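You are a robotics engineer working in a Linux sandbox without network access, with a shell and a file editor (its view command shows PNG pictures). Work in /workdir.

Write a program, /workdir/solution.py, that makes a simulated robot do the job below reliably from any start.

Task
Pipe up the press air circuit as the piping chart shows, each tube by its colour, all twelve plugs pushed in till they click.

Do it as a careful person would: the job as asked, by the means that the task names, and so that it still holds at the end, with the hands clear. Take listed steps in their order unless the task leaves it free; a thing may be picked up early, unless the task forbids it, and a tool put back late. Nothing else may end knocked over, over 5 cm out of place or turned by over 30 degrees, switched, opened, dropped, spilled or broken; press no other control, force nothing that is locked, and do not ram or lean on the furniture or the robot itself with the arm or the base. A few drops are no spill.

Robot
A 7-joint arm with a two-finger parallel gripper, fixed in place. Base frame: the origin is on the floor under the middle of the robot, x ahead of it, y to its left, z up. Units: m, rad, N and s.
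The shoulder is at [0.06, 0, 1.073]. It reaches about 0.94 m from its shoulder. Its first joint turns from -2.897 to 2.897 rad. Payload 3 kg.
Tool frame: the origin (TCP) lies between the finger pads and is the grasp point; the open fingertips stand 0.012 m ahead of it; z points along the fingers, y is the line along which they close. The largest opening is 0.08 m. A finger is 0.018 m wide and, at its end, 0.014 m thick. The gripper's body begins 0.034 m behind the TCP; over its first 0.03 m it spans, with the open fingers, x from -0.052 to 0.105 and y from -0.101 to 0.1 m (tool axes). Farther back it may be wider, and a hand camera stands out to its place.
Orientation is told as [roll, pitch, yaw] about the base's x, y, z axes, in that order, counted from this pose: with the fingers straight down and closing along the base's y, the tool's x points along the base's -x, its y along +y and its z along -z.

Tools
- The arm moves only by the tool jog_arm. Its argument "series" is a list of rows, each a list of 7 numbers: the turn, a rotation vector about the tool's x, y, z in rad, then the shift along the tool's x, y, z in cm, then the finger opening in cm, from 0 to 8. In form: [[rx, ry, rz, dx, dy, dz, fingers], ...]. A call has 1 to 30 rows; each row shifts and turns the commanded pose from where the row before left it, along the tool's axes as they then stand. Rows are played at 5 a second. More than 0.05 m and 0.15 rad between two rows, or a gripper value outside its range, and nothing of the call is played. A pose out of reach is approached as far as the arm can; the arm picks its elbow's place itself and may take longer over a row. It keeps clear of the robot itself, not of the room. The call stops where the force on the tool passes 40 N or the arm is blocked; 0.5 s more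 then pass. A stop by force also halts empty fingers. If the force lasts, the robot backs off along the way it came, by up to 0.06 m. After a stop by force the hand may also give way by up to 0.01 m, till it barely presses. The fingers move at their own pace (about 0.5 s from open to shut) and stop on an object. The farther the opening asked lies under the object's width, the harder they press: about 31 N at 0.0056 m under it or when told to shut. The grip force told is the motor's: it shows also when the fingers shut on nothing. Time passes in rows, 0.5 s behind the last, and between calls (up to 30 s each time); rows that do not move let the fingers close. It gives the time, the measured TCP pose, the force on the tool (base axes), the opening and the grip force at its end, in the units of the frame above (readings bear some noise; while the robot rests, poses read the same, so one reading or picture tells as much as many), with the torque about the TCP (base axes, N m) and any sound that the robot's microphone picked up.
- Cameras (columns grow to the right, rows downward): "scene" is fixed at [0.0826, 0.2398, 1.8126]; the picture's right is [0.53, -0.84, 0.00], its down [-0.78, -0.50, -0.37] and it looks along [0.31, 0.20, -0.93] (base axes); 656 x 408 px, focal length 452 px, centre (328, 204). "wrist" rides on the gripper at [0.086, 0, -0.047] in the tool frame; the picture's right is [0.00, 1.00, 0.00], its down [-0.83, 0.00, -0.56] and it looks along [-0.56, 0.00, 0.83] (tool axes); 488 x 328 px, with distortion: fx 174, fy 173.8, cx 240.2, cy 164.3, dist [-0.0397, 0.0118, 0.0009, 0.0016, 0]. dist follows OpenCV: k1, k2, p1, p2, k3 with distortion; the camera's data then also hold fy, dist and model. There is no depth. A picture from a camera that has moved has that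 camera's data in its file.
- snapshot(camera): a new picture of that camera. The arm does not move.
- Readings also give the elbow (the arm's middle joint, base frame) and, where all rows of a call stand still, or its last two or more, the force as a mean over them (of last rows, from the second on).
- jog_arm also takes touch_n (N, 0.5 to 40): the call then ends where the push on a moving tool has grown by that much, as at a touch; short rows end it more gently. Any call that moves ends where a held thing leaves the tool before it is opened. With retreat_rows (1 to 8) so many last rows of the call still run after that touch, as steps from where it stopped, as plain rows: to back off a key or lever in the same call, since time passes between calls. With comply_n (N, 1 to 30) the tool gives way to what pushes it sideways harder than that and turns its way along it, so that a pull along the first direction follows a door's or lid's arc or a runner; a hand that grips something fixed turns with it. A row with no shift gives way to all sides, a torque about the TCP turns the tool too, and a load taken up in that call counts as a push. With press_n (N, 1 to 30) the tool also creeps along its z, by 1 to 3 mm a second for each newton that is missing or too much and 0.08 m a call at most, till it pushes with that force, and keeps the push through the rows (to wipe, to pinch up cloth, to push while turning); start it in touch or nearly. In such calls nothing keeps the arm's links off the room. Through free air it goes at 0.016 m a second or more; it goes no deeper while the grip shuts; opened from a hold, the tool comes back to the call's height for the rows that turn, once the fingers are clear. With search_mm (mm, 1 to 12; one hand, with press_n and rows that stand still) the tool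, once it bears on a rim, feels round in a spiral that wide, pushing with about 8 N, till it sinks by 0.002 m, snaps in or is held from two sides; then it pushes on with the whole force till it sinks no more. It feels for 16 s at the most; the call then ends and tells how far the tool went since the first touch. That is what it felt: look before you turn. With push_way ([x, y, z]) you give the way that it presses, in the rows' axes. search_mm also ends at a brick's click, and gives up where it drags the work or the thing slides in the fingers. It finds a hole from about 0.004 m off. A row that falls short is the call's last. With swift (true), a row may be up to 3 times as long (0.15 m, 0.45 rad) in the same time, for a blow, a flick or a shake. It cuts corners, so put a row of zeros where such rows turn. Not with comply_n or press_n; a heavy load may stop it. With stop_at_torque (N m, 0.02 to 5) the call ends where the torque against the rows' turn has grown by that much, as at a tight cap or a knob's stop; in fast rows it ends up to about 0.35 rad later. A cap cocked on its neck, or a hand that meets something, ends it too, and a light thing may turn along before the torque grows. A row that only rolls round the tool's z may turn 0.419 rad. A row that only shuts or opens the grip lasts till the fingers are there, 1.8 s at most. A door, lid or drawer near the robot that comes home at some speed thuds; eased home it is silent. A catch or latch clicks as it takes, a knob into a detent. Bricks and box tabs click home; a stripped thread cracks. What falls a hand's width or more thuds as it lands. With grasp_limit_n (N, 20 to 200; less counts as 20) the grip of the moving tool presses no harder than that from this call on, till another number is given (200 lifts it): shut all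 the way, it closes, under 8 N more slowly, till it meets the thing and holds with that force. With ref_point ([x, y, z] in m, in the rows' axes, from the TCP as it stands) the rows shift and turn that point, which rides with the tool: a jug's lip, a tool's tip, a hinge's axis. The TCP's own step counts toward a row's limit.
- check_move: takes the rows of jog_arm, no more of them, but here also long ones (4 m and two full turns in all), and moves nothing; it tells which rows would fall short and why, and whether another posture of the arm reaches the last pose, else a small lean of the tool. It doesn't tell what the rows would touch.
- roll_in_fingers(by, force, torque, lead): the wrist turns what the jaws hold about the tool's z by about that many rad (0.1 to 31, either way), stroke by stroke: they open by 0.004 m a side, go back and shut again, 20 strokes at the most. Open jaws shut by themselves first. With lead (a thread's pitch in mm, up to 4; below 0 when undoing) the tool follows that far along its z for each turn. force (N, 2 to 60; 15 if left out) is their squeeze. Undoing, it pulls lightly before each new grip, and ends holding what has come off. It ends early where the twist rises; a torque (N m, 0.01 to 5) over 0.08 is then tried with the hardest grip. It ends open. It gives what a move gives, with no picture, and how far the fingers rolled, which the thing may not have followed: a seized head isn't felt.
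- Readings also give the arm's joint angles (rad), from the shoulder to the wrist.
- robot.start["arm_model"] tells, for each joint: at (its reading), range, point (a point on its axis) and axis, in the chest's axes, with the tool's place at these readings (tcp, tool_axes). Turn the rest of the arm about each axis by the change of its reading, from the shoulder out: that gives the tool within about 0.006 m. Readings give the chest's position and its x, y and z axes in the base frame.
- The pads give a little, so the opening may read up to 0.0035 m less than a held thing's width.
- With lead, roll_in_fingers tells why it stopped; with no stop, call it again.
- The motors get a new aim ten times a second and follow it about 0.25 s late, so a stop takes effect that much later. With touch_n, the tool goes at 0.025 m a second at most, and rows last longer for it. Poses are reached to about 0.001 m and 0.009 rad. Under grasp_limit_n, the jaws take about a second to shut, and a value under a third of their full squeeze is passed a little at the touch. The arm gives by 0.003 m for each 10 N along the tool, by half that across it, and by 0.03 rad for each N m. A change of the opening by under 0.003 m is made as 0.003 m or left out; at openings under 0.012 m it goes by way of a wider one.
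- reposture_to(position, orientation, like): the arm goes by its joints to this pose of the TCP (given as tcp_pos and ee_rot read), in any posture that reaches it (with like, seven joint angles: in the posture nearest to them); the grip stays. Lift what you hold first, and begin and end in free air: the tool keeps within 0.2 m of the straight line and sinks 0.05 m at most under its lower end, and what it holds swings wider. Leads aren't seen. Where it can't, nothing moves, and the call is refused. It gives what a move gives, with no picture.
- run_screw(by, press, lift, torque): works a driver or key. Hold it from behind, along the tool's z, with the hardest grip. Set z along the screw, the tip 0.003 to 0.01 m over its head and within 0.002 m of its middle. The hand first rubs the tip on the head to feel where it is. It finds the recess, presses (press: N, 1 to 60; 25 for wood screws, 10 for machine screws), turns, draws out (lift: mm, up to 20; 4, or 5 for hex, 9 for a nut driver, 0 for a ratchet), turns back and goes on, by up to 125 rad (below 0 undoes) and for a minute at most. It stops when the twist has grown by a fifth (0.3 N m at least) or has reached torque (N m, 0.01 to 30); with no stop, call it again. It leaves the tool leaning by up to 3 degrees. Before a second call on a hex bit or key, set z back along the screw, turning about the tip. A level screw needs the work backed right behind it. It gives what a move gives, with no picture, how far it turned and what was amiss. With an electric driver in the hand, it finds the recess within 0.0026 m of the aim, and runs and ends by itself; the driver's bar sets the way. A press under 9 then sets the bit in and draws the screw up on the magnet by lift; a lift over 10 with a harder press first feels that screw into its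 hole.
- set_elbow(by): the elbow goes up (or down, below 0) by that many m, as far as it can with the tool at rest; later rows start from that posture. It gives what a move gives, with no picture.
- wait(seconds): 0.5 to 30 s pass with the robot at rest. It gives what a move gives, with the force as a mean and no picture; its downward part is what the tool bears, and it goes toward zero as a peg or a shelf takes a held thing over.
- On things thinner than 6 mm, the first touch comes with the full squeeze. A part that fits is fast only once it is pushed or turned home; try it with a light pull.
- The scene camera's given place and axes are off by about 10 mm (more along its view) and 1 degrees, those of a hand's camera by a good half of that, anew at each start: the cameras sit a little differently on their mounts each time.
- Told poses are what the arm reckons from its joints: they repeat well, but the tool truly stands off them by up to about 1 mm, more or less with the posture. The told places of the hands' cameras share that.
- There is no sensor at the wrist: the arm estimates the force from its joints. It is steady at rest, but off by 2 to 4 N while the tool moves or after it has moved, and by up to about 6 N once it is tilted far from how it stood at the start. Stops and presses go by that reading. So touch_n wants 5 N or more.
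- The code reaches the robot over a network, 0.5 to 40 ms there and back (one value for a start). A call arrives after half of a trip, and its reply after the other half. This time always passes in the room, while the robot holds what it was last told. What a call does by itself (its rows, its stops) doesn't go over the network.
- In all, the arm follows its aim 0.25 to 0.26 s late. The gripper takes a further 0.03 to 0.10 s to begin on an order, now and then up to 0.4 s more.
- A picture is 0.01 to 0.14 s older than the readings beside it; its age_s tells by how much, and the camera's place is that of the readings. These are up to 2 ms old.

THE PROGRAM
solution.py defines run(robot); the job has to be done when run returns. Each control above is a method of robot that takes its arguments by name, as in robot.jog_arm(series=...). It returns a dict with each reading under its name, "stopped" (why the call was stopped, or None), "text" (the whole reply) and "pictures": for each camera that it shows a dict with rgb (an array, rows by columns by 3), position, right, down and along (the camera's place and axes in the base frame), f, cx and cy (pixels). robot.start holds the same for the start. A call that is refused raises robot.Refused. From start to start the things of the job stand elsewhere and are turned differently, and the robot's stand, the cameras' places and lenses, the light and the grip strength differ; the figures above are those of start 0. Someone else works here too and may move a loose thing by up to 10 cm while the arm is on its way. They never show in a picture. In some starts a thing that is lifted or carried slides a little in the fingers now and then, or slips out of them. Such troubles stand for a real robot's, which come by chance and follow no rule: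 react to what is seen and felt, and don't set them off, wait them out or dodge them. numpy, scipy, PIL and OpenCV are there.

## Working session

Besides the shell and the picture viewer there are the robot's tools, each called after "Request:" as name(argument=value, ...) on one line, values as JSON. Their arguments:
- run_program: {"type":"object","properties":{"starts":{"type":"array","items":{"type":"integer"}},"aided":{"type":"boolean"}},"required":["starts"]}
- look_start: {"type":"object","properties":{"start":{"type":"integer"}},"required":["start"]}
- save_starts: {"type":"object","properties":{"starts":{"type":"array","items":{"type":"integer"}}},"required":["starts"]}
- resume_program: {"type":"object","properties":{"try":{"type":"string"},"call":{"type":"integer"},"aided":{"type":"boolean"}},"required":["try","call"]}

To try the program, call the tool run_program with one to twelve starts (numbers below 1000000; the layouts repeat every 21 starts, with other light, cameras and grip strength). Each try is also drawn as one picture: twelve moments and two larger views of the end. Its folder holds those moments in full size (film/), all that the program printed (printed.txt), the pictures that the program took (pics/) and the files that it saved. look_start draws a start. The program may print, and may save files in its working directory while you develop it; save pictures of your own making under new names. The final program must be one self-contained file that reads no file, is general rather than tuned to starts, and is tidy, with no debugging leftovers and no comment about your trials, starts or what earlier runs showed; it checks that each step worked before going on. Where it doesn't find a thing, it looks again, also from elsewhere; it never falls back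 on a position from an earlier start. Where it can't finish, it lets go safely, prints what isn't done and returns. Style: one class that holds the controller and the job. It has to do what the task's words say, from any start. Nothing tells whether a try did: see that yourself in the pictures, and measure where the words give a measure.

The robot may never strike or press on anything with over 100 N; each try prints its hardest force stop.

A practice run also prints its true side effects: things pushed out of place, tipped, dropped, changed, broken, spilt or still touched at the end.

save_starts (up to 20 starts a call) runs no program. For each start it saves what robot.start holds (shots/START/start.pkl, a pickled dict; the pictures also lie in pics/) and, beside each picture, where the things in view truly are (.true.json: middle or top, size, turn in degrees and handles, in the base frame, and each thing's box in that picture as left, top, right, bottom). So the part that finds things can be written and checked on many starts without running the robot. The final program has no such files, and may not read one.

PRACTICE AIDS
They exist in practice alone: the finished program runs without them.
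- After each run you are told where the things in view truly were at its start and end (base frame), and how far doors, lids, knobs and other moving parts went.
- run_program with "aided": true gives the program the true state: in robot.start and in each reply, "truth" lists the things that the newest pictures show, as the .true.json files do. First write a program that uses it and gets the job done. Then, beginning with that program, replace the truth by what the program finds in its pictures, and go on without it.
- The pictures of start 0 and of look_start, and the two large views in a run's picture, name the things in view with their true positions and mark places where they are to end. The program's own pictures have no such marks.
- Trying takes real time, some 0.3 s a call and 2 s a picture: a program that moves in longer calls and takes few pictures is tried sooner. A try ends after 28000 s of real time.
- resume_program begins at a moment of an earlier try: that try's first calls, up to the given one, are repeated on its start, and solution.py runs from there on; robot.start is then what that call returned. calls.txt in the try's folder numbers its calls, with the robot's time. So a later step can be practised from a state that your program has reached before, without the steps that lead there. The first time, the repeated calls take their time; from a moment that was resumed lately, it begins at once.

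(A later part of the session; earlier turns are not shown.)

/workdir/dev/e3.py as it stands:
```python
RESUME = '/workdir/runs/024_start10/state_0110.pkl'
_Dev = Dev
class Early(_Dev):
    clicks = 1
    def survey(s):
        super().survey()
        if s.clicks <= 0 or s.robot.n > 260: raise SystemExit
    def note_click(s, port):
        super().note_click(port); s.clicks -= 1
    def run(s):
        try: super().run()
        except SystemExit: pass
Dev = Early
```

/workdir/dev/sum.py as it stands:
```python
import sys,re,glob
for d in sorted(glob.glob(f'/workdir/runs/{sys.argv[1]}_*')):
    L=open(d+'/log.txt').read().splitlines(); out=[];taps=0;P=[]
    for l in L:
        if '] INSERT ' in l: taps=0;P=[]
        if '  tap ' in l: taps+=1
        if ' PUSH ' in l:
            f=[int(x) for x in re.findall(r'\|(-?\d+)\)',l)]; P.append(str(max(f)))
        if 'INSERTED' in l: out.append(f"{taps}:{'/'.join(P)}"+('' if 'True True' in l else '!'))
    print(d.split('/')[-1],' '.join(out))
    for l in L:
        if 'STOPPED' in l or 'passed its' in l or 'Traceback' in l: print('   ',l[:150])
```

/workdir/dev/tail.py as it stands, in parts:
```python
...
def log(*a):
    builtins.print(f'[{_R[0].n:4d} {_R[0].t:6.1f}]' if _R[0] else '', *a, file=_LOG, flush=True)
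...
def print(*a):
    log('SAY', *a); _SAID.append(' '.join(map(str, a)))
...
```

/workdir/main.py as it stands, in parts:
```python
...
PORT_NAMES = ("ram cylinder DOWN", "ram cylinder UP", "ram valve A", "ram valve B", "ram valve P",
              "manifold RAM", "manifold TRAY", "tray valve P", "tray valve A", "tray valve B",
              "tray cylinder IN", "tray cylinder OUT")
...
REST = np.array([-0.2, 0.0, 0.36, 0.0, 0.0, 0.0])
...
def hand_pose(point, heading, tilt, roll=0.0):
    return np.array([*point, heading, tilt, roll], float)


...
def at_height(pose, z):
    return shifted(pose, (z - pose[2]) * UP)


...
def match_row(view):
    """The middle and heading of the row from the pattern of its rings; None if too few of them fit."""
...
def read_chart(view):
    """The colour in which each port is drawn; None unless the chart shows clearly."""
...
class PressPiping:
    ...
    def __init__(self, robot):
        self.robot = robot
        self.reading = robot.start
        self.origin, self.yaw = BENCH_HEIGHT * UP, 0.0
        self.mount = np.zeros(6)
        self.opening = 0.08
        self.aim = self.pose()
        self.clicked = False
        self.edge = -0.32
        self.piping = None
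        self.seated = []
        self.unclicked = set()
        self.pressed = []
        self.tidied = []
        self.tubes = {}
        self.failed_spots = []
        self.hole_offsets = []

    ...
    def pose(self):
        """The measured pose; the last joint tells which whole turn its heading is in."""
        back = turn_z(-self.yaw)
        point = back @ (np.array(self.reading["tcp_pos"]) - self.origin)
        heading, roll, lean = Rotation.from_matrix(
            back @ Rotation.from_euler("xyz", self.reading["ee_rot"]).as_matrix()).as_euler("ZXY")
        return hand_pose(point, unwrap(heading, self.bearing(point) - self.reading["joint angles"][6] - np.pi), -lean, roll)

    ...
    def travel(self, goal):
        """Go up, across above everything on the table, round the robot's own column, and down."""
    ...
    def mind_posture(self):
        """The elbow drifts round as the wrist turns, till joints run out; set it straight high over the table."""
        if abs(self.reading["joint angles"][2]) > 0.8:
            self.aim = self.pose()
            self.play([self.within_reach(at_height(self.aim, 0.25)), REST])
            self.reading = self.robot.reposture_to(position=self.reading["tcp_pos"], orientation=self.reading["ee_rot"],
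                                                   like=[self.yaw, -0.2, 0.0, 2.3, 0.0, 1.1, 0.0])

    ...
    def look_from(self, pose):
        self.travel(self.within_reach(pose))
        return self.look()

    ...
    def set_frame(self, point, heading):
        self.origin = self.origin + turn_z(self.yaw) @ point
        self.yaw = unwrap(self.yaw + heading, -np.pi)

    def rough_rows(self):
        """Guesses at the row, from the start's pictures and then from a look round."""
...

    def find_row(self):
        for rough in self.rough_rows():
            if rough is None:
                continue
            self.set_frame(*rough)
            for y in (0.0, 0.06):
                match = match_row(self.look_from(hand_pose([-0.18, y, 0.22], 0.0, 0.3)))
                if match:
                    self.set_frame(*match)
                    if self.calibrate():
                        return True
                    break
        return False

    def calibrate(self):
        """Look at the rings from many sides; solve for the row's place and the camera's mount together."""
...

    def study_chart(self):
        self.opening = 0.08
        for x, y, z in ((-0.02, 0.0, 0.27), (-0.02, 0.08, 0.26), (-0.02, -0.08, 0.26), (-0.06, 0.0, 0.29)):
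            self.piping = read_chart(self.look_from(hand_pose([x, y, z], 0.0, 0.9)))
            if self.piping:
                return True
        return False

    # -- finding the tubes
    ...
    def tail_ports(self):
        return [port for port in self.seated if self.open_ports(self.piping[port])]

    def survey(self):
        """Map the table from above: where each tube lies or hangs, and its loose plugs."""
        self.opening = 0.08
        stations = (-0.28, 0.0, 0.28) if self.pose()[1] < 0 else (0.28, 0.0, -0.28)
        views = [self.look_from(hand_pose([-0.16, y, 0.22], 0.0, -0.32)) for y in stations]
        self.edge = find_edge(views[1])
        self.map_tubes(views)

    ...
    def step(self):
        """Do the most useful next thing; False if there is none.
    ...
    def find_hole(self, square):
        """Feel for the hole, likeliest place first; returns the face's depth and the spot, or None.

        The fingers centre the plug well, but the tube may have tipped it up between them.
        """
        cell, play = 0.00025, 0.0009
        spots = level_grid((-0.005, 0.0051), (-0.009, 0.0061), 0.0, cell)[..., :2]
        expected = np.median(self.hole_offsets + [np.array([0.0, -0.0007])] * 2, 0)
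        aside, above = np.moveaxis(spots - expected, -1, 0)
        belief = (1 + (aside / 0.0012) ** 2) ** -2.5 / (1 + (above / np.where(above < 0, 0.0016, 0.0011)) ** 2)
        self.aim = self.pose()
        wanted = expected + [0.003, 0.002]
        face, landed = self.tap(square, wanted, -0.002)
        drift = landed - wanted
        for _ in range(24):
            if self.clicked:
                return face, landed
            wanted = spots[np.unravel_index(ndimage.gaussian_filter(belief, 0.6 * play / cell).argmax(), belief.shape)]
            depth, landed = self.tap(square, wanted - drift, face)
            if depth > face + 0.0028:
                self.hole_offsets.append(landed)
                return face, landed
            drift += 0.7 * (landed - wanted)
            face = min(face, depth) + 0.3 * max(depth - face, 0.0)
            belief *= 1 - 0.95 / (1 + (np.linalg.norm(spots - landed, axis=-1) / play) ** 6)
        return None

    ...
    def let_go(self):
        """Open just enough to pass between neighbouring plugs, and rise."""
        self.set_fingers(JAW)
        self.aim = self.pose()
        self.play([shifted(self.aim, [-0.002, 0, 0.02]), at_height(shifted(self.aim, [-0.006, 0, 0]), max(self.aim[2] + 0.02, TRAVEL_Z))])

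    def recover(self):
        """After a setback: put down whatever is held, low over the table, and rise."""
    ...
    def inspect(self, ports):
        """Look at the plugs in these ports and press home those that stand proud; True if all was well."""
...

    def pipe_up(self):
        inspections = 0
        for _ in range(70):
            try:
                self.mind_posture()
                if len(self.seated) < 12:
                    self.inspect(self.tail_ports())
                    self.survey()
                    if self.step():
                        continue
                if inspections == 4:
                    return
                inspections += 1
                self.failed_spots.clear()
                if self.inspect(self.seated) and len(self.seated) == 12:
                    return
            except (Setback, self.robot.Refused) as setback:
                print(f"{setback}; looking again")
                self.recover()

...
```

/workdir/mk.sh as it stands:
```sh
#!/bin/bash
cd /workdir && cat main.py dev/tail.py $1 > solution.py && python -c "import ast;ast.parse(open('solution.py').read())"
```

```bash
cd /workdir && python dev/sum.py 029 && grep -h "SHORT\|MISS\|STOPPED\|INSPECT" runs/029_*/log.txt | cut -c1-400; grep -n -B6 -A6 "SHORT" runs/029_start43/log.txt | cut -c1-260 | head -60; ls runs/029_start43 | head -30
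```

```text
029_start42 2:18 2:18 2:13 2:16 2:10 2:19 2:16 2:19 2:16 2:12 2:14 2:15
029_start43 2:22 2:17 2:19 3:26 2:9 2:13 2:14 2:10 2:16 2:10 2:10 2:22
029_start46 2:15 2:18 2:21 2:11 2:15 2:12 2:21 2:13 2:19 2:15 2:9 2:16
029_start47 2:18 4:13 2:18 2:16 4:18 2:13 2:16 2:15 2:15 2:19 2:9 2:9
029_start48 2:16 3:17 2:12 2:19 2:16 2:14 2:10 2:13 2:20 2:12 2:11 2:15
029_start49 2:18 2:10 2:19 2:12 2:12 2:11 2:18 2:17 2:19 2:14 2:15 2:19
029_start50 2:21 2:32 2:16 3:13 3:13 2:19 2:18 2:13 2:13 2:13 2:20 2:9
029_start51 2:9 2:18 2:21 2:18 2:15 2:10 2:18 2:13 2:14 2:20 2:10 2:17
029_start52 2:11 2:13 2:14 2:14 2:19 2:11 2:19 2:20 2:19 2:21 4:18 2:11
029_start54 2:11 2:18 2:14 2:9 2:20 2:16 2:11 4:18 2:15 2:8 4:13 2:9
[ 422  600.7] INSPECT True
[  36   52.6] SHORT [ 2.4  -0.43 -2.85  2.27 -0.53  0.53  2.07] , approached as far as the arm can: row 2 (row 2: joint 3, 7 at its end (1 is at the shoulder); short by 0.017 m and 0.087 rad) / joints allow a turn ab
[  36   52.6] MISS [-158.3 -305.2   32.9 -119.2   18.9    0. ] [ 10.2 -33.8  37.9  -0.3 -10.9  -0.3] [ 2.4  -0.43 -2.85  2.27 -0.53  0.53  2.07] time_s: 52.6 / tcp_pos: [0.5316, -0.229, 0.8107] / ee_rot: [-0.005, -0.14, -2.087] / wrist_force: [0.6, -0.8, -0.3] / ft_torque: [0.18, 0.13, 0.06] / gripper_width: 0.0219 / gripper_force: 0.0 / joint angles: [2.396, -0.431, -2.855, 2.267, -0.527, 0.532, 
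[ 454  652.9] INSPECT True
[ 495  743.1] INSPECT True
[ 506  746.7] INSPECT True
[ 482  694.4] INSPECT True
[ 468  678.9] INSPECT True
[ 479  688.3] INSPECT True
[ 464  655.0] INSPECT True
[ 447  650.0] INSPECT True
[ 444  630.0] INSPECT True
1-[  23   30.4] CAL True [679.91 109.95 739.92] -0.036445382538434754 [ -9.18   3.82   2.23   2.4  -10.12  -1.31]
2-[  25   34.6] CHART ('red', 'yellow', 'red', 'yellow', 'blue', 'blue', 'white', 'white', 'green', 'black', 'black', 'green')
3-[  25   34.6] SURVEY [ 1.02  0.26 -0.78  2.45  0.23 -0.38  0.09]
4-[  31   43.3] MAP -0.328 {'red': (1, [(-222, -1, 252, 1.33), (-123, 308, 72, 1.27)]), 'yellow': (1, [(-238, 159, 252, 1.38), (-157, 477, 78, 1.3)]), 'blue': (1, [(-303, 55, 258, 1.33), (-238, 372, 78, 1.3)]), 'green': (1, [(-287, -84, 96, 1.38), (-269, -408,
5-[  31   43.3] MEASURE white [-167.   -321.39    7.  ] 240.0
6-[  35   51.0] FIT [-167.15 -321.11    7.  ] [240.75   0.  ] 490 truth 
7:[  36   52.6] SHORT [ 2.4  -0.43 -2.85  2.27 -0.53  0.53  2.07] , approached as far as the arm can: row 2 (row 2: joint 3, 7 at its end (1 is at the shoulder); short by 0.017 m and 0.087 rad) / joints allow a turn ab
8-[  36   52.6] MISS [-158.3 -305.2   32.9 -119.2   18.9    0. ] [ 10.2 -33.8  37.9  -0.3 -10.9  -0.3] [ 2.4  -0.43 -2.85  2.27 -0.53  0.53  2.07] time_s: 52.6 / tcp_pos: [0.5316, -0.229, 0.8107] / ee_rot: [-0.005, -0.14, -2.087] / wrist_force: [0.6, -0.8, -0.
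9-[  36   52.6] SAY the arm came to the end of its reach; looking again
10-[  40   64.0] POSTURE [ 2.23 -0.31 -2.68  2.3  -0.49  0.62  2.03] [ 0.09 -0.37  0.15  2.38  0.06  1.13  0.2 ] [-199.1   -0.1  359.7    0.4   -0.    -0.1] None
11-[  40   64.0] SURVEY [ 0.09 -0.37  0.15  2.38  0.06  1.13  0.2 ]
12-[  46   72.2] MAP -0.327 {'red': (1, [(-222, 0, 252, 1.37), (-122, 308, 72, 1.27)]), 'yellow': (1, [(-238, 158, 252, 1.38), (-156, 478, 78, 1.38)]), 'blue': (1, [(-303, 55, 258, 1.36), (-237, 373, 78, 1.3)]), 'green': (1, [(-287, -85, 96, 1.35), (-270, -408
13-[  46   72.2] MEASURE blue [-237.51  373.74    7.  ] 78.0
calls.txt
chart_0025.pkl
film
film.png
inspect_0454.pkl
log.txt
map_0031.png
map_0046.png
map_0084.png
map_0116.png
map_0155.png
map_0191.png
map_0225.png
map_0255.png
map_0289.png
map_0321.png
map_0355.png
map_0384.png
map_0417.png
measure_0035.pkl
measure_0050.pkl
measure_0088.pkl
measure_0120.pkl
measure_0159.pkl
measure_0195.pkl
measure_0229.pkl
measure_0259.pkl
measure_0293.pkl
measure_0325.pkl
measure_0359.pkl
```

View /workdir/runs/029_start43/film.png

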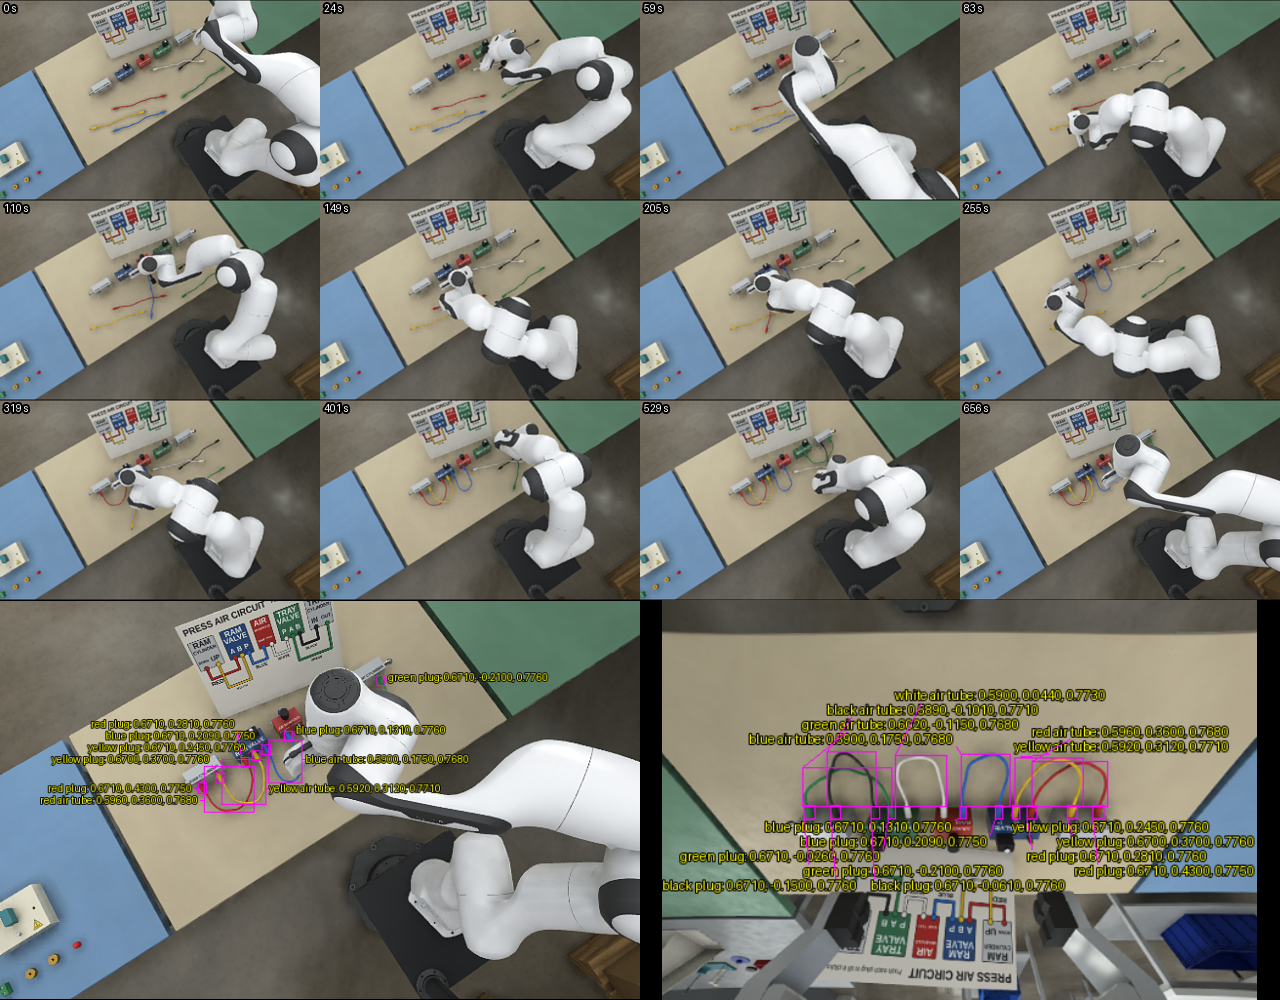

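```bash
cd /workdir && cat dev/e2.py; for d in runs/029_*; do echo -n "$d: "; grep "SURVEY" $d/log.txt | sed 's/.*SURVEY \[//; s/\]//' | awk '{printf "%s ", $3}'; echo -n " | posture "; grep -c POSTURE $d/log.txt; done; for d in runs/029_*; do echo -n "$d: "; grep "HELD\|INSERT " $d/log.txt | sed 's/.*Q \[//; s/\]//' | awk '{printf "%s ", $3}'; echo; done
```

```text
# Recovery test: let go of the plug at random moments of the carry; falsify the hold.
_Dev = Dev
class Dropper(_Dev):
    left = 5
    def rng(s):
        if not hasattr(s, '_rng'): s._rng = np.random.default_rng(int(abs(s.origin[0]) * 1e6) + 1)
        return s._rng
    def pick(s, colour, plug):
        held, hold = super().pick(colour, plug)
        if s.rng().random() < 0.4:
            d = s.rng().normal(0, 0.002, 3) * [1, 0, 1]; hold.tip = hold.tip + d; log('SLIDE', d * 1000)
        return held, hold
    def carry_path(s, colour, held, ready):
        p = super().carry_path(colour, held, ready)
        first = len(s.open_ports(colour)) == 2
        if s.left and s.rng().random() < (0.25 if first else 0.45):
            s.left -= 1
            u = s.rng().uniform(0.5, len(p) - 1); k = int(u)
            s.move(*p[:k + 1], p[k] + (u - k) * (p[k + 1] - p[k]), step=0.035); log('DROP', colour, first, round(u, 1)); s.set_fingers(JAW); s.set_fingers(0.0)
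            raise Setback('TEST DROP')
        return p
Dev = Dropper
runs/029_start42: -0.31 0.34 -0.12 -0.09 -0.36 0.06 -0.4 -0.15 -0.47 0.12 -0.31 -0.31  | posture 0
runs/029_start43: -0.78 0.15 0.13 -0.62 0.09 -0.58 0.02 -0.63 -0.47 0.15 0.18 -0.34 -0.21  | posture 3
runs/029_start46: -0.51 0.06 -0.01 -0.19 -0.41 0.11 -0.28 0.23 -0.25 0.21 -0.17 -0.12 -0.43 0.48 0.07 0.37 0.12  | posture 0
runs/029_start47: 0.43 -0.51 -0.25 0.68 -0.23 0.72 -0.1 -0.33 -0.68 0. 0.13 -0.58 0.5 -0.45 -0.53 -0.41  | posture 3
runs/029_start48: 0.41 0.81 -0.04 0.46 -0.36 0.77 0.09 -0.35 0.19 0.22 -0.25 0.6 -0.15 0.17 0.12  | posture 1
runs/029_start49: 0.08 -0.56 0.34 -0.56 0.51 0.08 -0.62 0.54 -0.57 0.04 -0.5 0.59 -0.31 -0.4 -0.6  | posture 1
runs/029_start50: -0.44 0.19 0.12 -0.34 -0.19 -0.15 -0.41 -0.34 -0.63 -0.31 -0.61 -0.1 -0.51 -0.59 0.19  | posture 0
runs/029_start51: -0.2 0.52 -0.23 -0.19 -0.55 0.17 -0.42 0.21 0.23 -0.06 -0.26 -0.39 -0.69 -0.33  | posture 0
runs/029_start52: -0.5 0.41 0.38 -0.14 0.47 -0.13 -0.13 -0.55 -0.48 -0.73 -0.37 -0.69 -0.6 -0.21  | posture 0
runs/029_start54: -0.25 -0.36 -0.51 -0.74 -0.8 -0.06 -0.1 -0.41 -0.28 -0.59 -0.02 -0.43 -0.01  | posture 1
runs/029_start42: -0.3 0.21 0.66 -0.07 -0.53 0.04 0.07 -0.24 0.18 -0.06 0.5 -0.36 -0.68 -0.14 0.28 -0.37 0.13 -0.01 0.56 -0.32 -0.73 -0.16 -0.2 -0.43 
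runs/029_start43: 0.35 0.74 0.28 -0.43 -0.04 -0.16 0.43 -0.49 -0.01 -0.2 0.38 -0.54 -0.43 -0.09 -0.66 -0.71 -0.46 0.19 0.07 -0.08 -0.71 -0.02 -0.04 -0.37 
runs/029_start46: -0.56 -0.05 0.34 -0.35 0.13 -0.03 0.57 -0.29 0.32 0.06 0.63 -0.24 0.27 0.27 0.37 -0.1 0.29 0.33 0.84 0.04 -0.45 0.18 0.29 -0.13 
runs/029_start47: 0.14 0.32 0.64 -0.09 -0.01 0.42 0.48 0.02 -0.57 -0.1 -0.49 -0.52 0.37 0.75 0.33 -0.42 -0.13 0.11 0.62 -0.36 -0.57 -0.15 -0.67 -0.74 
runs/029_start48: 0.7 0.53 0.85 -0.08 0.36 0.13 0.68 -0.35 0.24 0.43 0.53 -0.15 -0.1 0.19 0.34 -0.03 0.2 0.44 0.43 -0.01 -0.47 -0.09 0.36 -0.39 
runs/029_start49: -0.17 -0.07 0.18 -0.18 -0.3 0. 0.5 -0.48 -0.13 0.03 0.63 -0.39 -2.32 0.24 -0.36 -0.28 -2.2 0.17 0.31 0.07 -0.64 -0.23 -2.26 -2.55 
runs/029_start50: -0.5 -0.01 0.45 -0.26 -0.56 0.01 0.16 -0.25 -0.69 -0.07 -0.26 -0.49 -0.92 -0.38 0.24 -0.57 0.07 -0.19 0.4 -0.49 0.26 -0.01 0.54 -0.35 
runs/029_start51: 0.41 0.26 0.74 -0.24 -0.7 -0.07 0.06 -0.41 0.07 -0.02 0.52 -0.36 -0.13 0.3 0.15 -0.11 -0.49 -0.12 -0.3 -0.52 -0.78 -0.11 -0.39 -0.53 
runs/029_start52: -0.19 0.32 0.37 -0.03 0.28 0.43 0.39 -0.02 -0.67 -0.19 0.32 -0.48 -0.84 -0.23 -0.31 -0.56 -1. -0.2 -0.12 -0.55 -0.13 -0.24 0.22 -0.55 
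runs/029_start54: -0.78 -0.33 -0.36 -0.62 -0.88 -0.63 -0.59 -0.75 -0.56 0.04 0.01 -0.28 -0.73 -0.22 0.02 -0.5 -0.01 -0.13 0.41 -0.41 0.06 -0.11 0.43 -0.41 
```

```bash
cd /workdir && awk '{n=substr($0,2,4)+0} n>=272 && n<=360' runs/028_start15/log.txt | cut -c1-230; cat dev/res.sh; ls runs/028_start15/state*; sed -n 120,140p dev/tail.py
```

```text
[ 275  407.5] MAP -0.327 {'red': (2, [(-159, -56, 246, 1.27), (-48, 244, 78, 1.16)]), 'yellow': (2, [(-286, 87, 270, 1.43), (-267, 408, 84, 1.39)]), 'blue': (1, [(-347, 184, 180, 1.1), (-42, 179, 0, 0.96)]), 'green': (1, [(-258, -
[ 275  407.5] MEASURE green [-293.25 -439.93    7.  ] 264.0
[ 279  415.5] FIT [-293.01 -436.8     7.  ] [261.61   0.  ] 249 truth 
[ 281  420.0] LOWER [-290.4 -418.8   14.9  -98.4   18.9    0. ] [ 0.3 -0.9  0.7  0.1 -0.2  0. ] [0.8 1.3 4.6] 
[ 282  421.3] HELD [-289.8 -419.8   15.6  -98.4   18.7    0.1] [-25.15  -0.    17.61] 18.7 0.0126 34.7 Q [ 0.93  0.86 -0.69  2.12  0.68  0.29  0.73]
[ 282  421.3] SLIDE [-0.19 -0.    1.61]
[ 282  421.3] LAY green -0.32 [ 0.01 30.  ]
[ 284  429.6] INSERT [ -30.2 -320.    46.1    0.    18.7    0. ] [-14.2   0.4  -2.7  -0.   -0.3   0. ] [ 0.1  1.3 -0.7] 0.0126 Q [ 0.59  0.91 -0.19  1.56  0.6   0.44 -0.81]
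[ 288  433.7]  tap [3.  1.3] depth 1.08 [2.44 0.63] [-0.    0.06  0.  ] [-8.7 -0.2  3.2] 0.0126
[ 290  436.3]  tap [ 0.56 -0.08] depth 1.37 [ 0.18 -0.87] [-0.12  0.06  0.  ] [-8.3  0.5  0.2] 0.0126
[ 292  438.9]  tap [ 0.43 -1.5 ] depth 1.72 [ 0.11 -2.37] [-0.06 -0.    0.  ] [-6.6 -1.1  1.9] 0.0126
[ 294  441.6]  tap [0.36 1.33] depth 1.58 [-0.32  0.33] [-0. -0.  0.] [-8.7 -0.4  1.9] 0.0126
[ 296  444.2]  tap [-0.17 -0.31] depth 1.65 [-0.25 -0.97] [-0.   -0.06  0.  ] [-9.1 -0.2  2. ] 0.0126
[ 298  446.9]  tap [ 0.23 -3.26] depth 2.15 [-0.17 -3.47] [0.05 0.06 0.  ] [-11.1   1.    2.9] 0.0126
[ 300  449.5]  tap [0.35 2.12] depth 1.58 [0.11 1.43] [-0.12 -0.    0.  ] [-9.5  0.6  0.5] 0.0126
[ 302  452.1]  tap [ 0.28 -4.41] depth 2.22 [-0.1  -4.37] [-0.    0.29  0.  ] [-6.5 -0.3  3.9] 0.0126
[ 304  454.8]  tap [ 1.35 -0.1 ] depth 1.51 [ 1.59 -0.87] [ 0.07 -0.11  0.05] [-13.3   2.7   3.5] 0.0126
[ 306  457.4]  tap [-1.07 -1.17] depth 1.79 [-1.24 -1.07] [0.11 0.06 0.  ] [-10.8   3.3   4. ] 0.0126
[ 309  460.8]  tap [ 0.1 -5.9] depth 4.20 [ 0.18 -5.77] [-0.04  0.17 -0.11] [-6.4 -0.   0.9] 0.0126
[ 311  463.4]  tap [0.72 0.19] depth 1.79 [0.18 0.13] [-0.06 -0.06  0.  ] [-12.2   0.1   4.5] 0.0126
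[ 313  466.1]  tap [0.37 3.02] depth 1.58 [0.53 2.33] [ 0.03 -0.11  0.11] [-10.9   2.7   2.9] 0.0126
[ 315  468.7]  tap [ 1.   -1.77] depth 2.00 [ 0.11 -2.57] [-0.12  0.06  0.  ] [-5.4 -0.8  1.6] 0.0126
[ 317  471.3]  tap [0.62 4.45] depth 1.65 [0.18 3.83] [ 0.03 -0.17  0.11] [-11.5  -0.3   2.3] 0.0126
[ 320  474.7]  tap [ 0.5  -6.86] depth 4.34 [ 0.18 -6.07] [-0.04  0.29 -0.11] [-7.1 -1.2  3.6] 0.0126
[ 322  477.3]  tap [ 0.37 -8.36] depth 1.65 [ 0.32 -8.17] [ 0.09 -0.06  0.11] [-14.    2.7   4.9] 0.0126
[ 324  479.9]  tap [-1.1  -2.74] depth 2.22 [-1.09 -2.47] [0.05 0.06 0.  ] [-10.4   2.6   2.4] 0.0126
[ 326  482.6]  tap [ 1.29 -2.27] depth 2.00 [ 0.82 -1.87] [-0.    0.06  0.  ] [-10.4   0.1   1.3] 0.0126
[ 328  485.2]  tap [1.59 0.14] depth 2.00 [1.66 0.03] [ 0.15 -0.11  0.11] [-12.    2.5   2.3] 0.0126
[ 330  487.9]  tap [-1.45  0.47] depth 1.86 [-1.59  0.63] [0.15 0.06 0.11] [-10.1   2.6   3.5] 0.0126
[ 332  490.5]  tap [-0.64  2.37] depth 1.93 [-0.39  2.43] [ 0.15 -0.17  0.11] [-12.9   2.    4.2] 0.0126
[ 334  493.1]  tap [ 0.86 -3.83] depth 2.22 [ 0.18 -3.67] [-0.06  0.06  0.  ] [-10.    0.6   1.3] 0.0126
[ 336  495.9]  tap [0.43 5.61] depth 1.93 [0.32 6.43] [ 0.11 -0.06  0.  ] [-10.3   2.8   4.2] 0.0126
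[ 339  499.2]  tap [-0.29 -7.87] depth 4.34 [-0.24 -6.67] [0.05 0.06 0.  ] [-6.1  1.1  3.9] 0.0126
[ 339  499.2] INSERTED False False
[ 339  499.2] SAY the green plug did not go into tray cylinder OUT; putting it back
[ 343  510.7] LOWER [-289.8 -419.8   18.6  -98.4   18.7    0.1] [-0.5 -0.1  0.3 -0.2 -0.2  0. ] [ 0.3 -0.4  1.8] 
[ 347  520.7] POSTURE [ 1.15  0.67 -0.97  2.21  0.55  0.46  0.77] [ 0.96 -0.04 -0.07  2.05 -0.01  1.14  0.1 ] [-199.6    1.2  359.2    0.2    0.1   -0.4] None
[ 349  524.0] GAP 10 black 0.0
[ 349  524.0] SURVEY [ 0.59  0.9  -0.12  1.19  0.11  1.06 -0.33]
[ 355  531.1] MAP -0.327 {'red': (2, [(-160, -57, 246, 1.32), (-46, 244, 72, 1.21)]), 'yellow': (2, [(-286, 86, 270, 1.43), (-267, 408, 84, 1.38)]), 'blue': (1, [(-347, 184, 180, 1.1), (-42, 178, 0, 0.96)]), 'green': (1, [(-301, -
[ 355  531.1] MEASURE black [-253.05  -92.29    7.  ] 126.0
[ 359  538.8] FIT [-253.47  -92.46    7.  ] [124.96   0.  ] 433 truth 
#!/bin/bash
# usage: res.sh RUN CALL NCLICKS
cd /workdir
cat > dev/e3.py <<F
RESUME = '/workdir/runs/$1/state_$(printf %04d $2).pkl'
_Dev = Dev
class Early(_Dev):
    clicks = ${3:-1}
    def survey(s):
        super().survey()
        if s.clicks <= 0 or s.robot.n > 260: raise SystemExit
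    def note_click(s, port):
        super().note_click(port); s.clicks -= 1
    def run(s):
        try: super().run()
        except SystemExit: pass
Dev = Early
F
ls runs/$1/state_$(printf %04d $2).pkl && ./mk.sh dev/e3.py
runs/028_start15/state_0025.pkl
runs/028_start15/state_0036.pkl
runs/028_start15/state_0054.pkl
runs/028_start15/state_0092.pkl
runs/028_start15/state_0111.pkl
runs/028_start15/state_0131.pkl
runs/028_start15/state_0150.pkl
runs/028_start15/state_0170.pkl
runs/028_start15/state_0215.pkl
runs/028_start15/state_0269.pkl
runs/028_start15/state_0349.pkl
runs/028_start15/state_0380.pkl
runs/028_start15/state_0431.pkl
runs/028_start15/state_0463.pkl
runs/028_start15/state_0482.pkl
runs/028_start15/state_0501.pkl
runs/028_start15/state_0535.pkl
runs/028_start15/state_0591.pkl
runs/028_start15/state_0610.pkl
runs/028_start15/state_0644.pkl
runs/028_start15/state_0699.pkl
runs/028_start15/state_0710.pkl
runs/028_start15/state_0729.pkl
runs/028_start15/state_0763.pkl
_pg = port_gap
def port_gap(view, port, colour, edge):
    g = _pg(view, port, colour, edge); log('GAP', port, colour, round(g * 1000, 1)); return g
SNAP = False
RESUME = None
def run(robot):
    spy = Spy(robot); _R[0] = spy
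    job = Dev(spy)
    if RESUME:
        vars(job).update(pickle.load(open(RESUME, 'rb'))); job.find_row = job.study_chart = lambda: True; job.aim = job.pose()
    t0 = time.process_time()
    try: job.run()
    except Exception: log(traceback.format_exc()); builtins.print(traceback.format_exc()[-600:])
    odd = [x for x in _SAID if 'clicked into' not in x]
    builtins.print(f'seated {len(job.seated)} calls {spy.n} t {spy.t:.0f} cpu {time.process_time()-t0:.0f}', '|'.join(odd)[:700])
```

```bash
cd /workdir && cat > dev/tapstat.py <<'E'
import glob,re,numpy as np
miss=[];hit=[]
for f in sorted(glob.glob('/workdir/runs/0[12]*_*/log.txt')):
    run=int(f.split('/')[-2][:3])
    if run<16: continue
    T=[]
    for l in open(f):
        if '] INSERT ' in l: T=[]
        m=re.search(r' tap .* depth (-?[\d.]+) \[\s*(-?[\d.]+)\s+(-?[\d.]+)',l)
        if m: T.append([float(x) for x in m.groups()])
        if 'INSERTED' in l and len(T)>1:
            ok='INSERTED True' in l
            face=T[0][0]
            for i,(d,y,z) in enumerate(T[1:],1):
                last=i==len(T)-1 and ok
                (hit if last else miss).append((round(d-face,2),i,y,z,f.split('/')[-2],round(T[-1][1],1),round(T[-1][2],1),ok))
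                face=min(face,d)+0.3*max(d-face,0)
            T=[]
print(len(hit),len(miss))
print('hits',np.percentile([h[0] for h in hit],[0,1,5,25,50,95]))
print('miss',np.percentile([h[0] for h in miss],[0,5,50,90,95,99,100]))
for m in sorted(miss)[-25:]: print(m)
print('taps hist',np.bincount([h[1] for h in hit]))
print('hit z',np.percentile([h[3] for h in hit],[0,1,5,25,50,95,99,100]))
E
python dev/tapstat.py
```

```text
705 500
hits [3.18   3.5312 3.81   5.44   6.37   7.99  ]
miss [-1.57   -0.1705  0.2     0.64    0.8405  2.6105  2.7   ]
(0.85, 1, -0.48, -0.6, '022_start0', -0.1, 0.8, True)
(0.85, 10, -0.1, -5.96, '024_start3', -0.3, -8.1, True)
(0.91, 21, -0.21, -5.0, '016_start3', 1.8, -2.0, False)
(0.92, 1, -0.05, -0.9, '023_start4', -0.3, 0.1, True)
(0.93, 2, -0.21, -3.3, '022_start0', 0.0, -4.9, True)
(0.97, 3, 0.14, -2.4, '016_start3', 1.8, -2.0, False)
(0.97, 6, -0.18, -4.36, '024_start3', -0.3, -8.1, True)
(0.98, 4, -0.98, 1.49, '024_start10', -0.7, 1.1, True)
(1.03, 12, 0.74, -5.99, '028_start14', 0.5, -7.2, False)
(1.06, 1, -0.35, -0.6, '019_start18', -0.2, 0.1, True)
(1.07, 8, 0.24, -5.19, '028_start14', 0.5, -7.2, False)
(1.13, 1, -0.22, -0.7, '016_start5', -0.6, 0.1, True)
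(1.41, 24, 0.46, -7.19, '028_start14', 0.5, -7.2, False)
(2.4, 11, -0.14, -5.4, '022_start0', 0.0, -4.9, True)
(2.41, 1, 1.84, 0.65, '024_start9', 1.9, -1.2, True)
(2.41, 24, -0.24, -6.67, '028_start15', -0.2, -6.7, False)
(2.48, 19, -0.0, -6.2, '022_start0', 0.0, -4.9, True)
(2.54, 1, -0.11, 0.1, '020_start37', 0.4, -0.4, True)
(2.61, 10, 0.18, -5.77, '028_start15', -0.2, -6.7, False)
(2.61, 20, 0.39, -8.49, '028_start14', 0.5, -7.2, False)
(2.66, 7, -0.21, -4.6, '022_start0', 0.0, -4.9, True)
(2.69, 1, -0.14, -0.2, '024_start7', 0.1, -0.6, True)
(2.69, 15, 0.18, -6.07, '028_start15', -0.2, -6.7, False)
(2.69, 15, 0.6, -7.79, '028_start14', 0.5, -7.2, False)
(2.7, 2, 0.39, -0.2, '020_start37', 0.4, -0.4, True)
taps hist [  0 592  43  28  12   7   2   2   3   4   1   0   2   2   3   1   0   1
   0   0   0   1   0   1]
hit z [-10.55    -4.8972  -2.2     -0.8     -0.3      0.816    2.144    4.26  ]
```

```bash
cd /workdir && cp main.py dev/main_029.py && python - <<'E'
s=open('main.py').read()
def rep(a,b):
    global s
    assert s.count(a)==1,(s.count(a),a)
    s=s.replace(a,b)
rep("if depth > face + 0.0028:","if depth > face + 0.002:")
rep("(-0.009, 0.0061), 0.0, cell)[..., :2]","(-0.011, 0.0061), 0.0, cell)[..., :2]")
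rep('''["joint angles"][2]) > 0.8:''','''["joint angles"][2]) > 0.65:''')
rep('''    def find_row(self):
        for rough in self.rough_rows():
            if rough is None:
                continue
            self.set_frame(*rough)
            for y in (0.0, 0.06):
                match = match_row(self.look_from(hand_pose([-0.18, y, 0.22], 0.0, 0.3)))
                if match:
                    self.set_frame(*match)
                    if self.calibrate():
                        return True
                    break
        return False
''','''    def confirm_row(self, rough):
        self.set_frame(*rough)
        for y in (0.0, 0.06):
            match = match_row(self.look_from(hand_pose([-0.18, y, 0.22], 0.0, 0.3)))
            if match:
                self.set_frame(*match)
                return self.calibrate()
        return False

    def find_row(self):
        return any(self.attempt(self.confirm_row, rough) for rough in self.rough_rows() if rough)
''')
rep('''    def study_chart(self):
        self.opening = 0.08
        for x, y, z in ((-0.02, 0.0, 0.27), (-0.02, 0.08, 0.26), (-0.02, -0.08, 0.26), (-0.06, 0.0, 0.29)):
            self.piping = read_chart(self.look_from(hand_pose([x, y, z], 0.0, 0.9)))
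            if self.piping:
                return True
        return False
''','''    def read_chart_from(self, point):
        self.opening = 0.08
        self.piping = read_chart(self.look_from(hand_pose(point, 0.0, 0.9)))
        return self.piping is not None

    def study_chart(self):
        stations = ((-0.02, 0.0, 0.27), (-0.02, 0.08, 0.26), (-0.02, -0.08, 0.26), (-0.06, 0.0, 0.29))
        return any(self.attempt(self.read_chart_from, point) for point in stations)
''')
i=s.index("    def pipe_up(self):"); j=s.index("def run(robot):")
s=s[:i]+'''    def attempt(self, action, *arguments):
        """The result of an action; after a setback, None, with the hand empty and up."""
        try:
            return action(*arguments)
        except (Setback, self.robot.Refused) as setback:
            print(f"{setback}; looking again")
            self.recover()
            return None

    def work_once(self):
        """Take the job a step on, or else inspect it; True once it is done or no inspection brings it any further."""
        self.mind_posture()
        if len(self.seated) < 12:
            self.inspect(self.tail_ports())
            self.survey()
            if self.step():
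                return False
        if self.inspections == 4:
            return True
        self.inspections += 1
        self.failed_spots.clear()
        return self.inspect(self.seated) and len(self.seated) == 12

    def report(self):
        undone = [name for port, name in enumerate(PORT_NAMES) if port not in self.seated or port in self.unclicked]
        print(f"not done: no plug has clicked into {', '.join(undone)}" if undone else "all twelve plugs are home")

    def run(self):
        try:
            if not self.find_row():
                print("the row of ports was not found")
            elif not self.study_chart():
                print("the chart could not be read")
            else:
                for _ in range(70):
                    if self.attempt(self.work_once):
                        break
            self.travel(REST if self.piping else at_height(self.pose(), REST[2]))
        except (Setback, self.robot.Refused) as setback:
            print(f"{setback}; stopping")
            self.let_go()
        self.report()


'''+s[j:]
rep('''        self.pressed = []
''','''        self.inspections = 0
        self.pressed = []
''')
open('main.py','w').write(s)
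E
python -m pyflakes main.py 2>&1 | head; awk 'length>120{print FILENAME":"NR": "length}' main.py | wc -l; awk 'length>120{print NR": "$0}' main.py
python - <<'E'
import ast,re
src=open('/workdir/main.py').read(); t=ast.parse(src)
names=[n.name for n in ast.walk(t) if isinstance(n,(ast.FunctionDef,ast.ClassDef))]+[x.id for n in t.body if isinstance(n,ast.Assign) for x in n.targets if isinstance(x,ast.Name)]
print('used once:',[n for n in names if len(re.findall(r'\b'+n+r'\b',src))<2])
for f in ast.walk(t):
    if isinstance(f,ast.FunctionDef):
        st={n.id for n in ast.walk(f) if isinstance(n,ast.Name) and isinstance(n.ctx,ast.Store)}|{a.arg for a in f.args.args}
        ld={n.id for n in ast.walk(f) if isinstance(n,ast.Name) and isinstance(n.ctx,ast.Load)}
        if st-ld-{'_','self'}: print(f.name,st-ld-{'_'})
E
```

```text
python3.13: No module named pyflakes
18
127:     return np.array([-0.03, PORT_Y[port], 0.0]) + length * np.cos(0.3 * turn) * direction(np.pi - turn), np.pi - 1.5 * turn
145:     lens = np.array([[picture["f"], 0, picture["cx"]], [0, picture.get("fy", picture["f"]), picture["cy"]], [0, 0, 1.0]])
439:     raised = max((fit(*lifts) for lifts in ((0.0005, 0.002), (0.006, 0.006), (0.006, 0.001), (0.001, 0.006), (0.014, 0.014))),
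498:         return hand_pose(point, unwrap(heading, self.bearing(point) - self.reading["joint angles"][6] - np.pi), -lean, roll)
575:         rows = [at_height(goal, goal[2] + height) for height in np.r_[np.arange(gap, 0.003, -0.0025), 0.002, 0.001, 0.0]]
601:             station = at_height(hand_pose(point + aside * outward + 0.035 * direction(grasp[3]), grasp[3], 0.05), height)
791:         """How ill it suits to begin with a tube: better one that lies on top, near the blocks, with room for its tail."""
862:             if (inward < 0.03 or not clears_blocks(start) or points_in_box(lying, start, 0.0, (-0.007, 0.013), 0.016) > 8
930:                     yield -room(laid).sum() - room(shape + place).mean() + 0.03 * np.linalg.norm(place - spot), place, turn
938:                 holds += [(cost + 20 * awry, spot, grasp, awry) for cost, grasp in self.tube_grasps(colour, spot, heading)]
940:             plans += [(cost + 5 * crowding, spot, grasp, hand_pose(place + grasp[2] * UP, grasp[3] + turn, 0.0), 0.13 + awry)
960:         """Carry out the cheapest feasible plan (cost, spot, grasp, goal, lift) to move a tube; False if there is none."""
994:                 seen = [p for p in seen if np.cos(p.heading - plug.heading) > 0.9 and np.linalg.norm(p.front - plug.front) < 0.025]
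999:         if points_in_box(in_the_way, grip_point(fitted), fitted.heading, (-0.009, 0.009), JAW / 2 + FINGER_THICK - 0.002) > 60:
1037:         return [at_height(held, 0.05), peeled, *laying, hand_pose(over[:3], heading, over[4]), at_height(ready, 0.08), ready]
1070:         if self.play([back, at(face - 0.009, 0.003, 0.003), at(face - 0.009, 0.003, 0.003), at(face - 0.005), at(face - 0.003)]):
1156:         self.play([shifted(self.aim, [-0.002, 0, 0.02]), at_height(shifted(self.aim, [-0.006, 0, 0]), max(self.aim[2] + 0.02, TRAVEL_Z))])
1165:                 place = hand_pose([np.clip(clear[0], self.edge + 0.08, -0.13), *clear[1:3]], heading, min(clear[4], 0.25))
used once: ['__init__']
```

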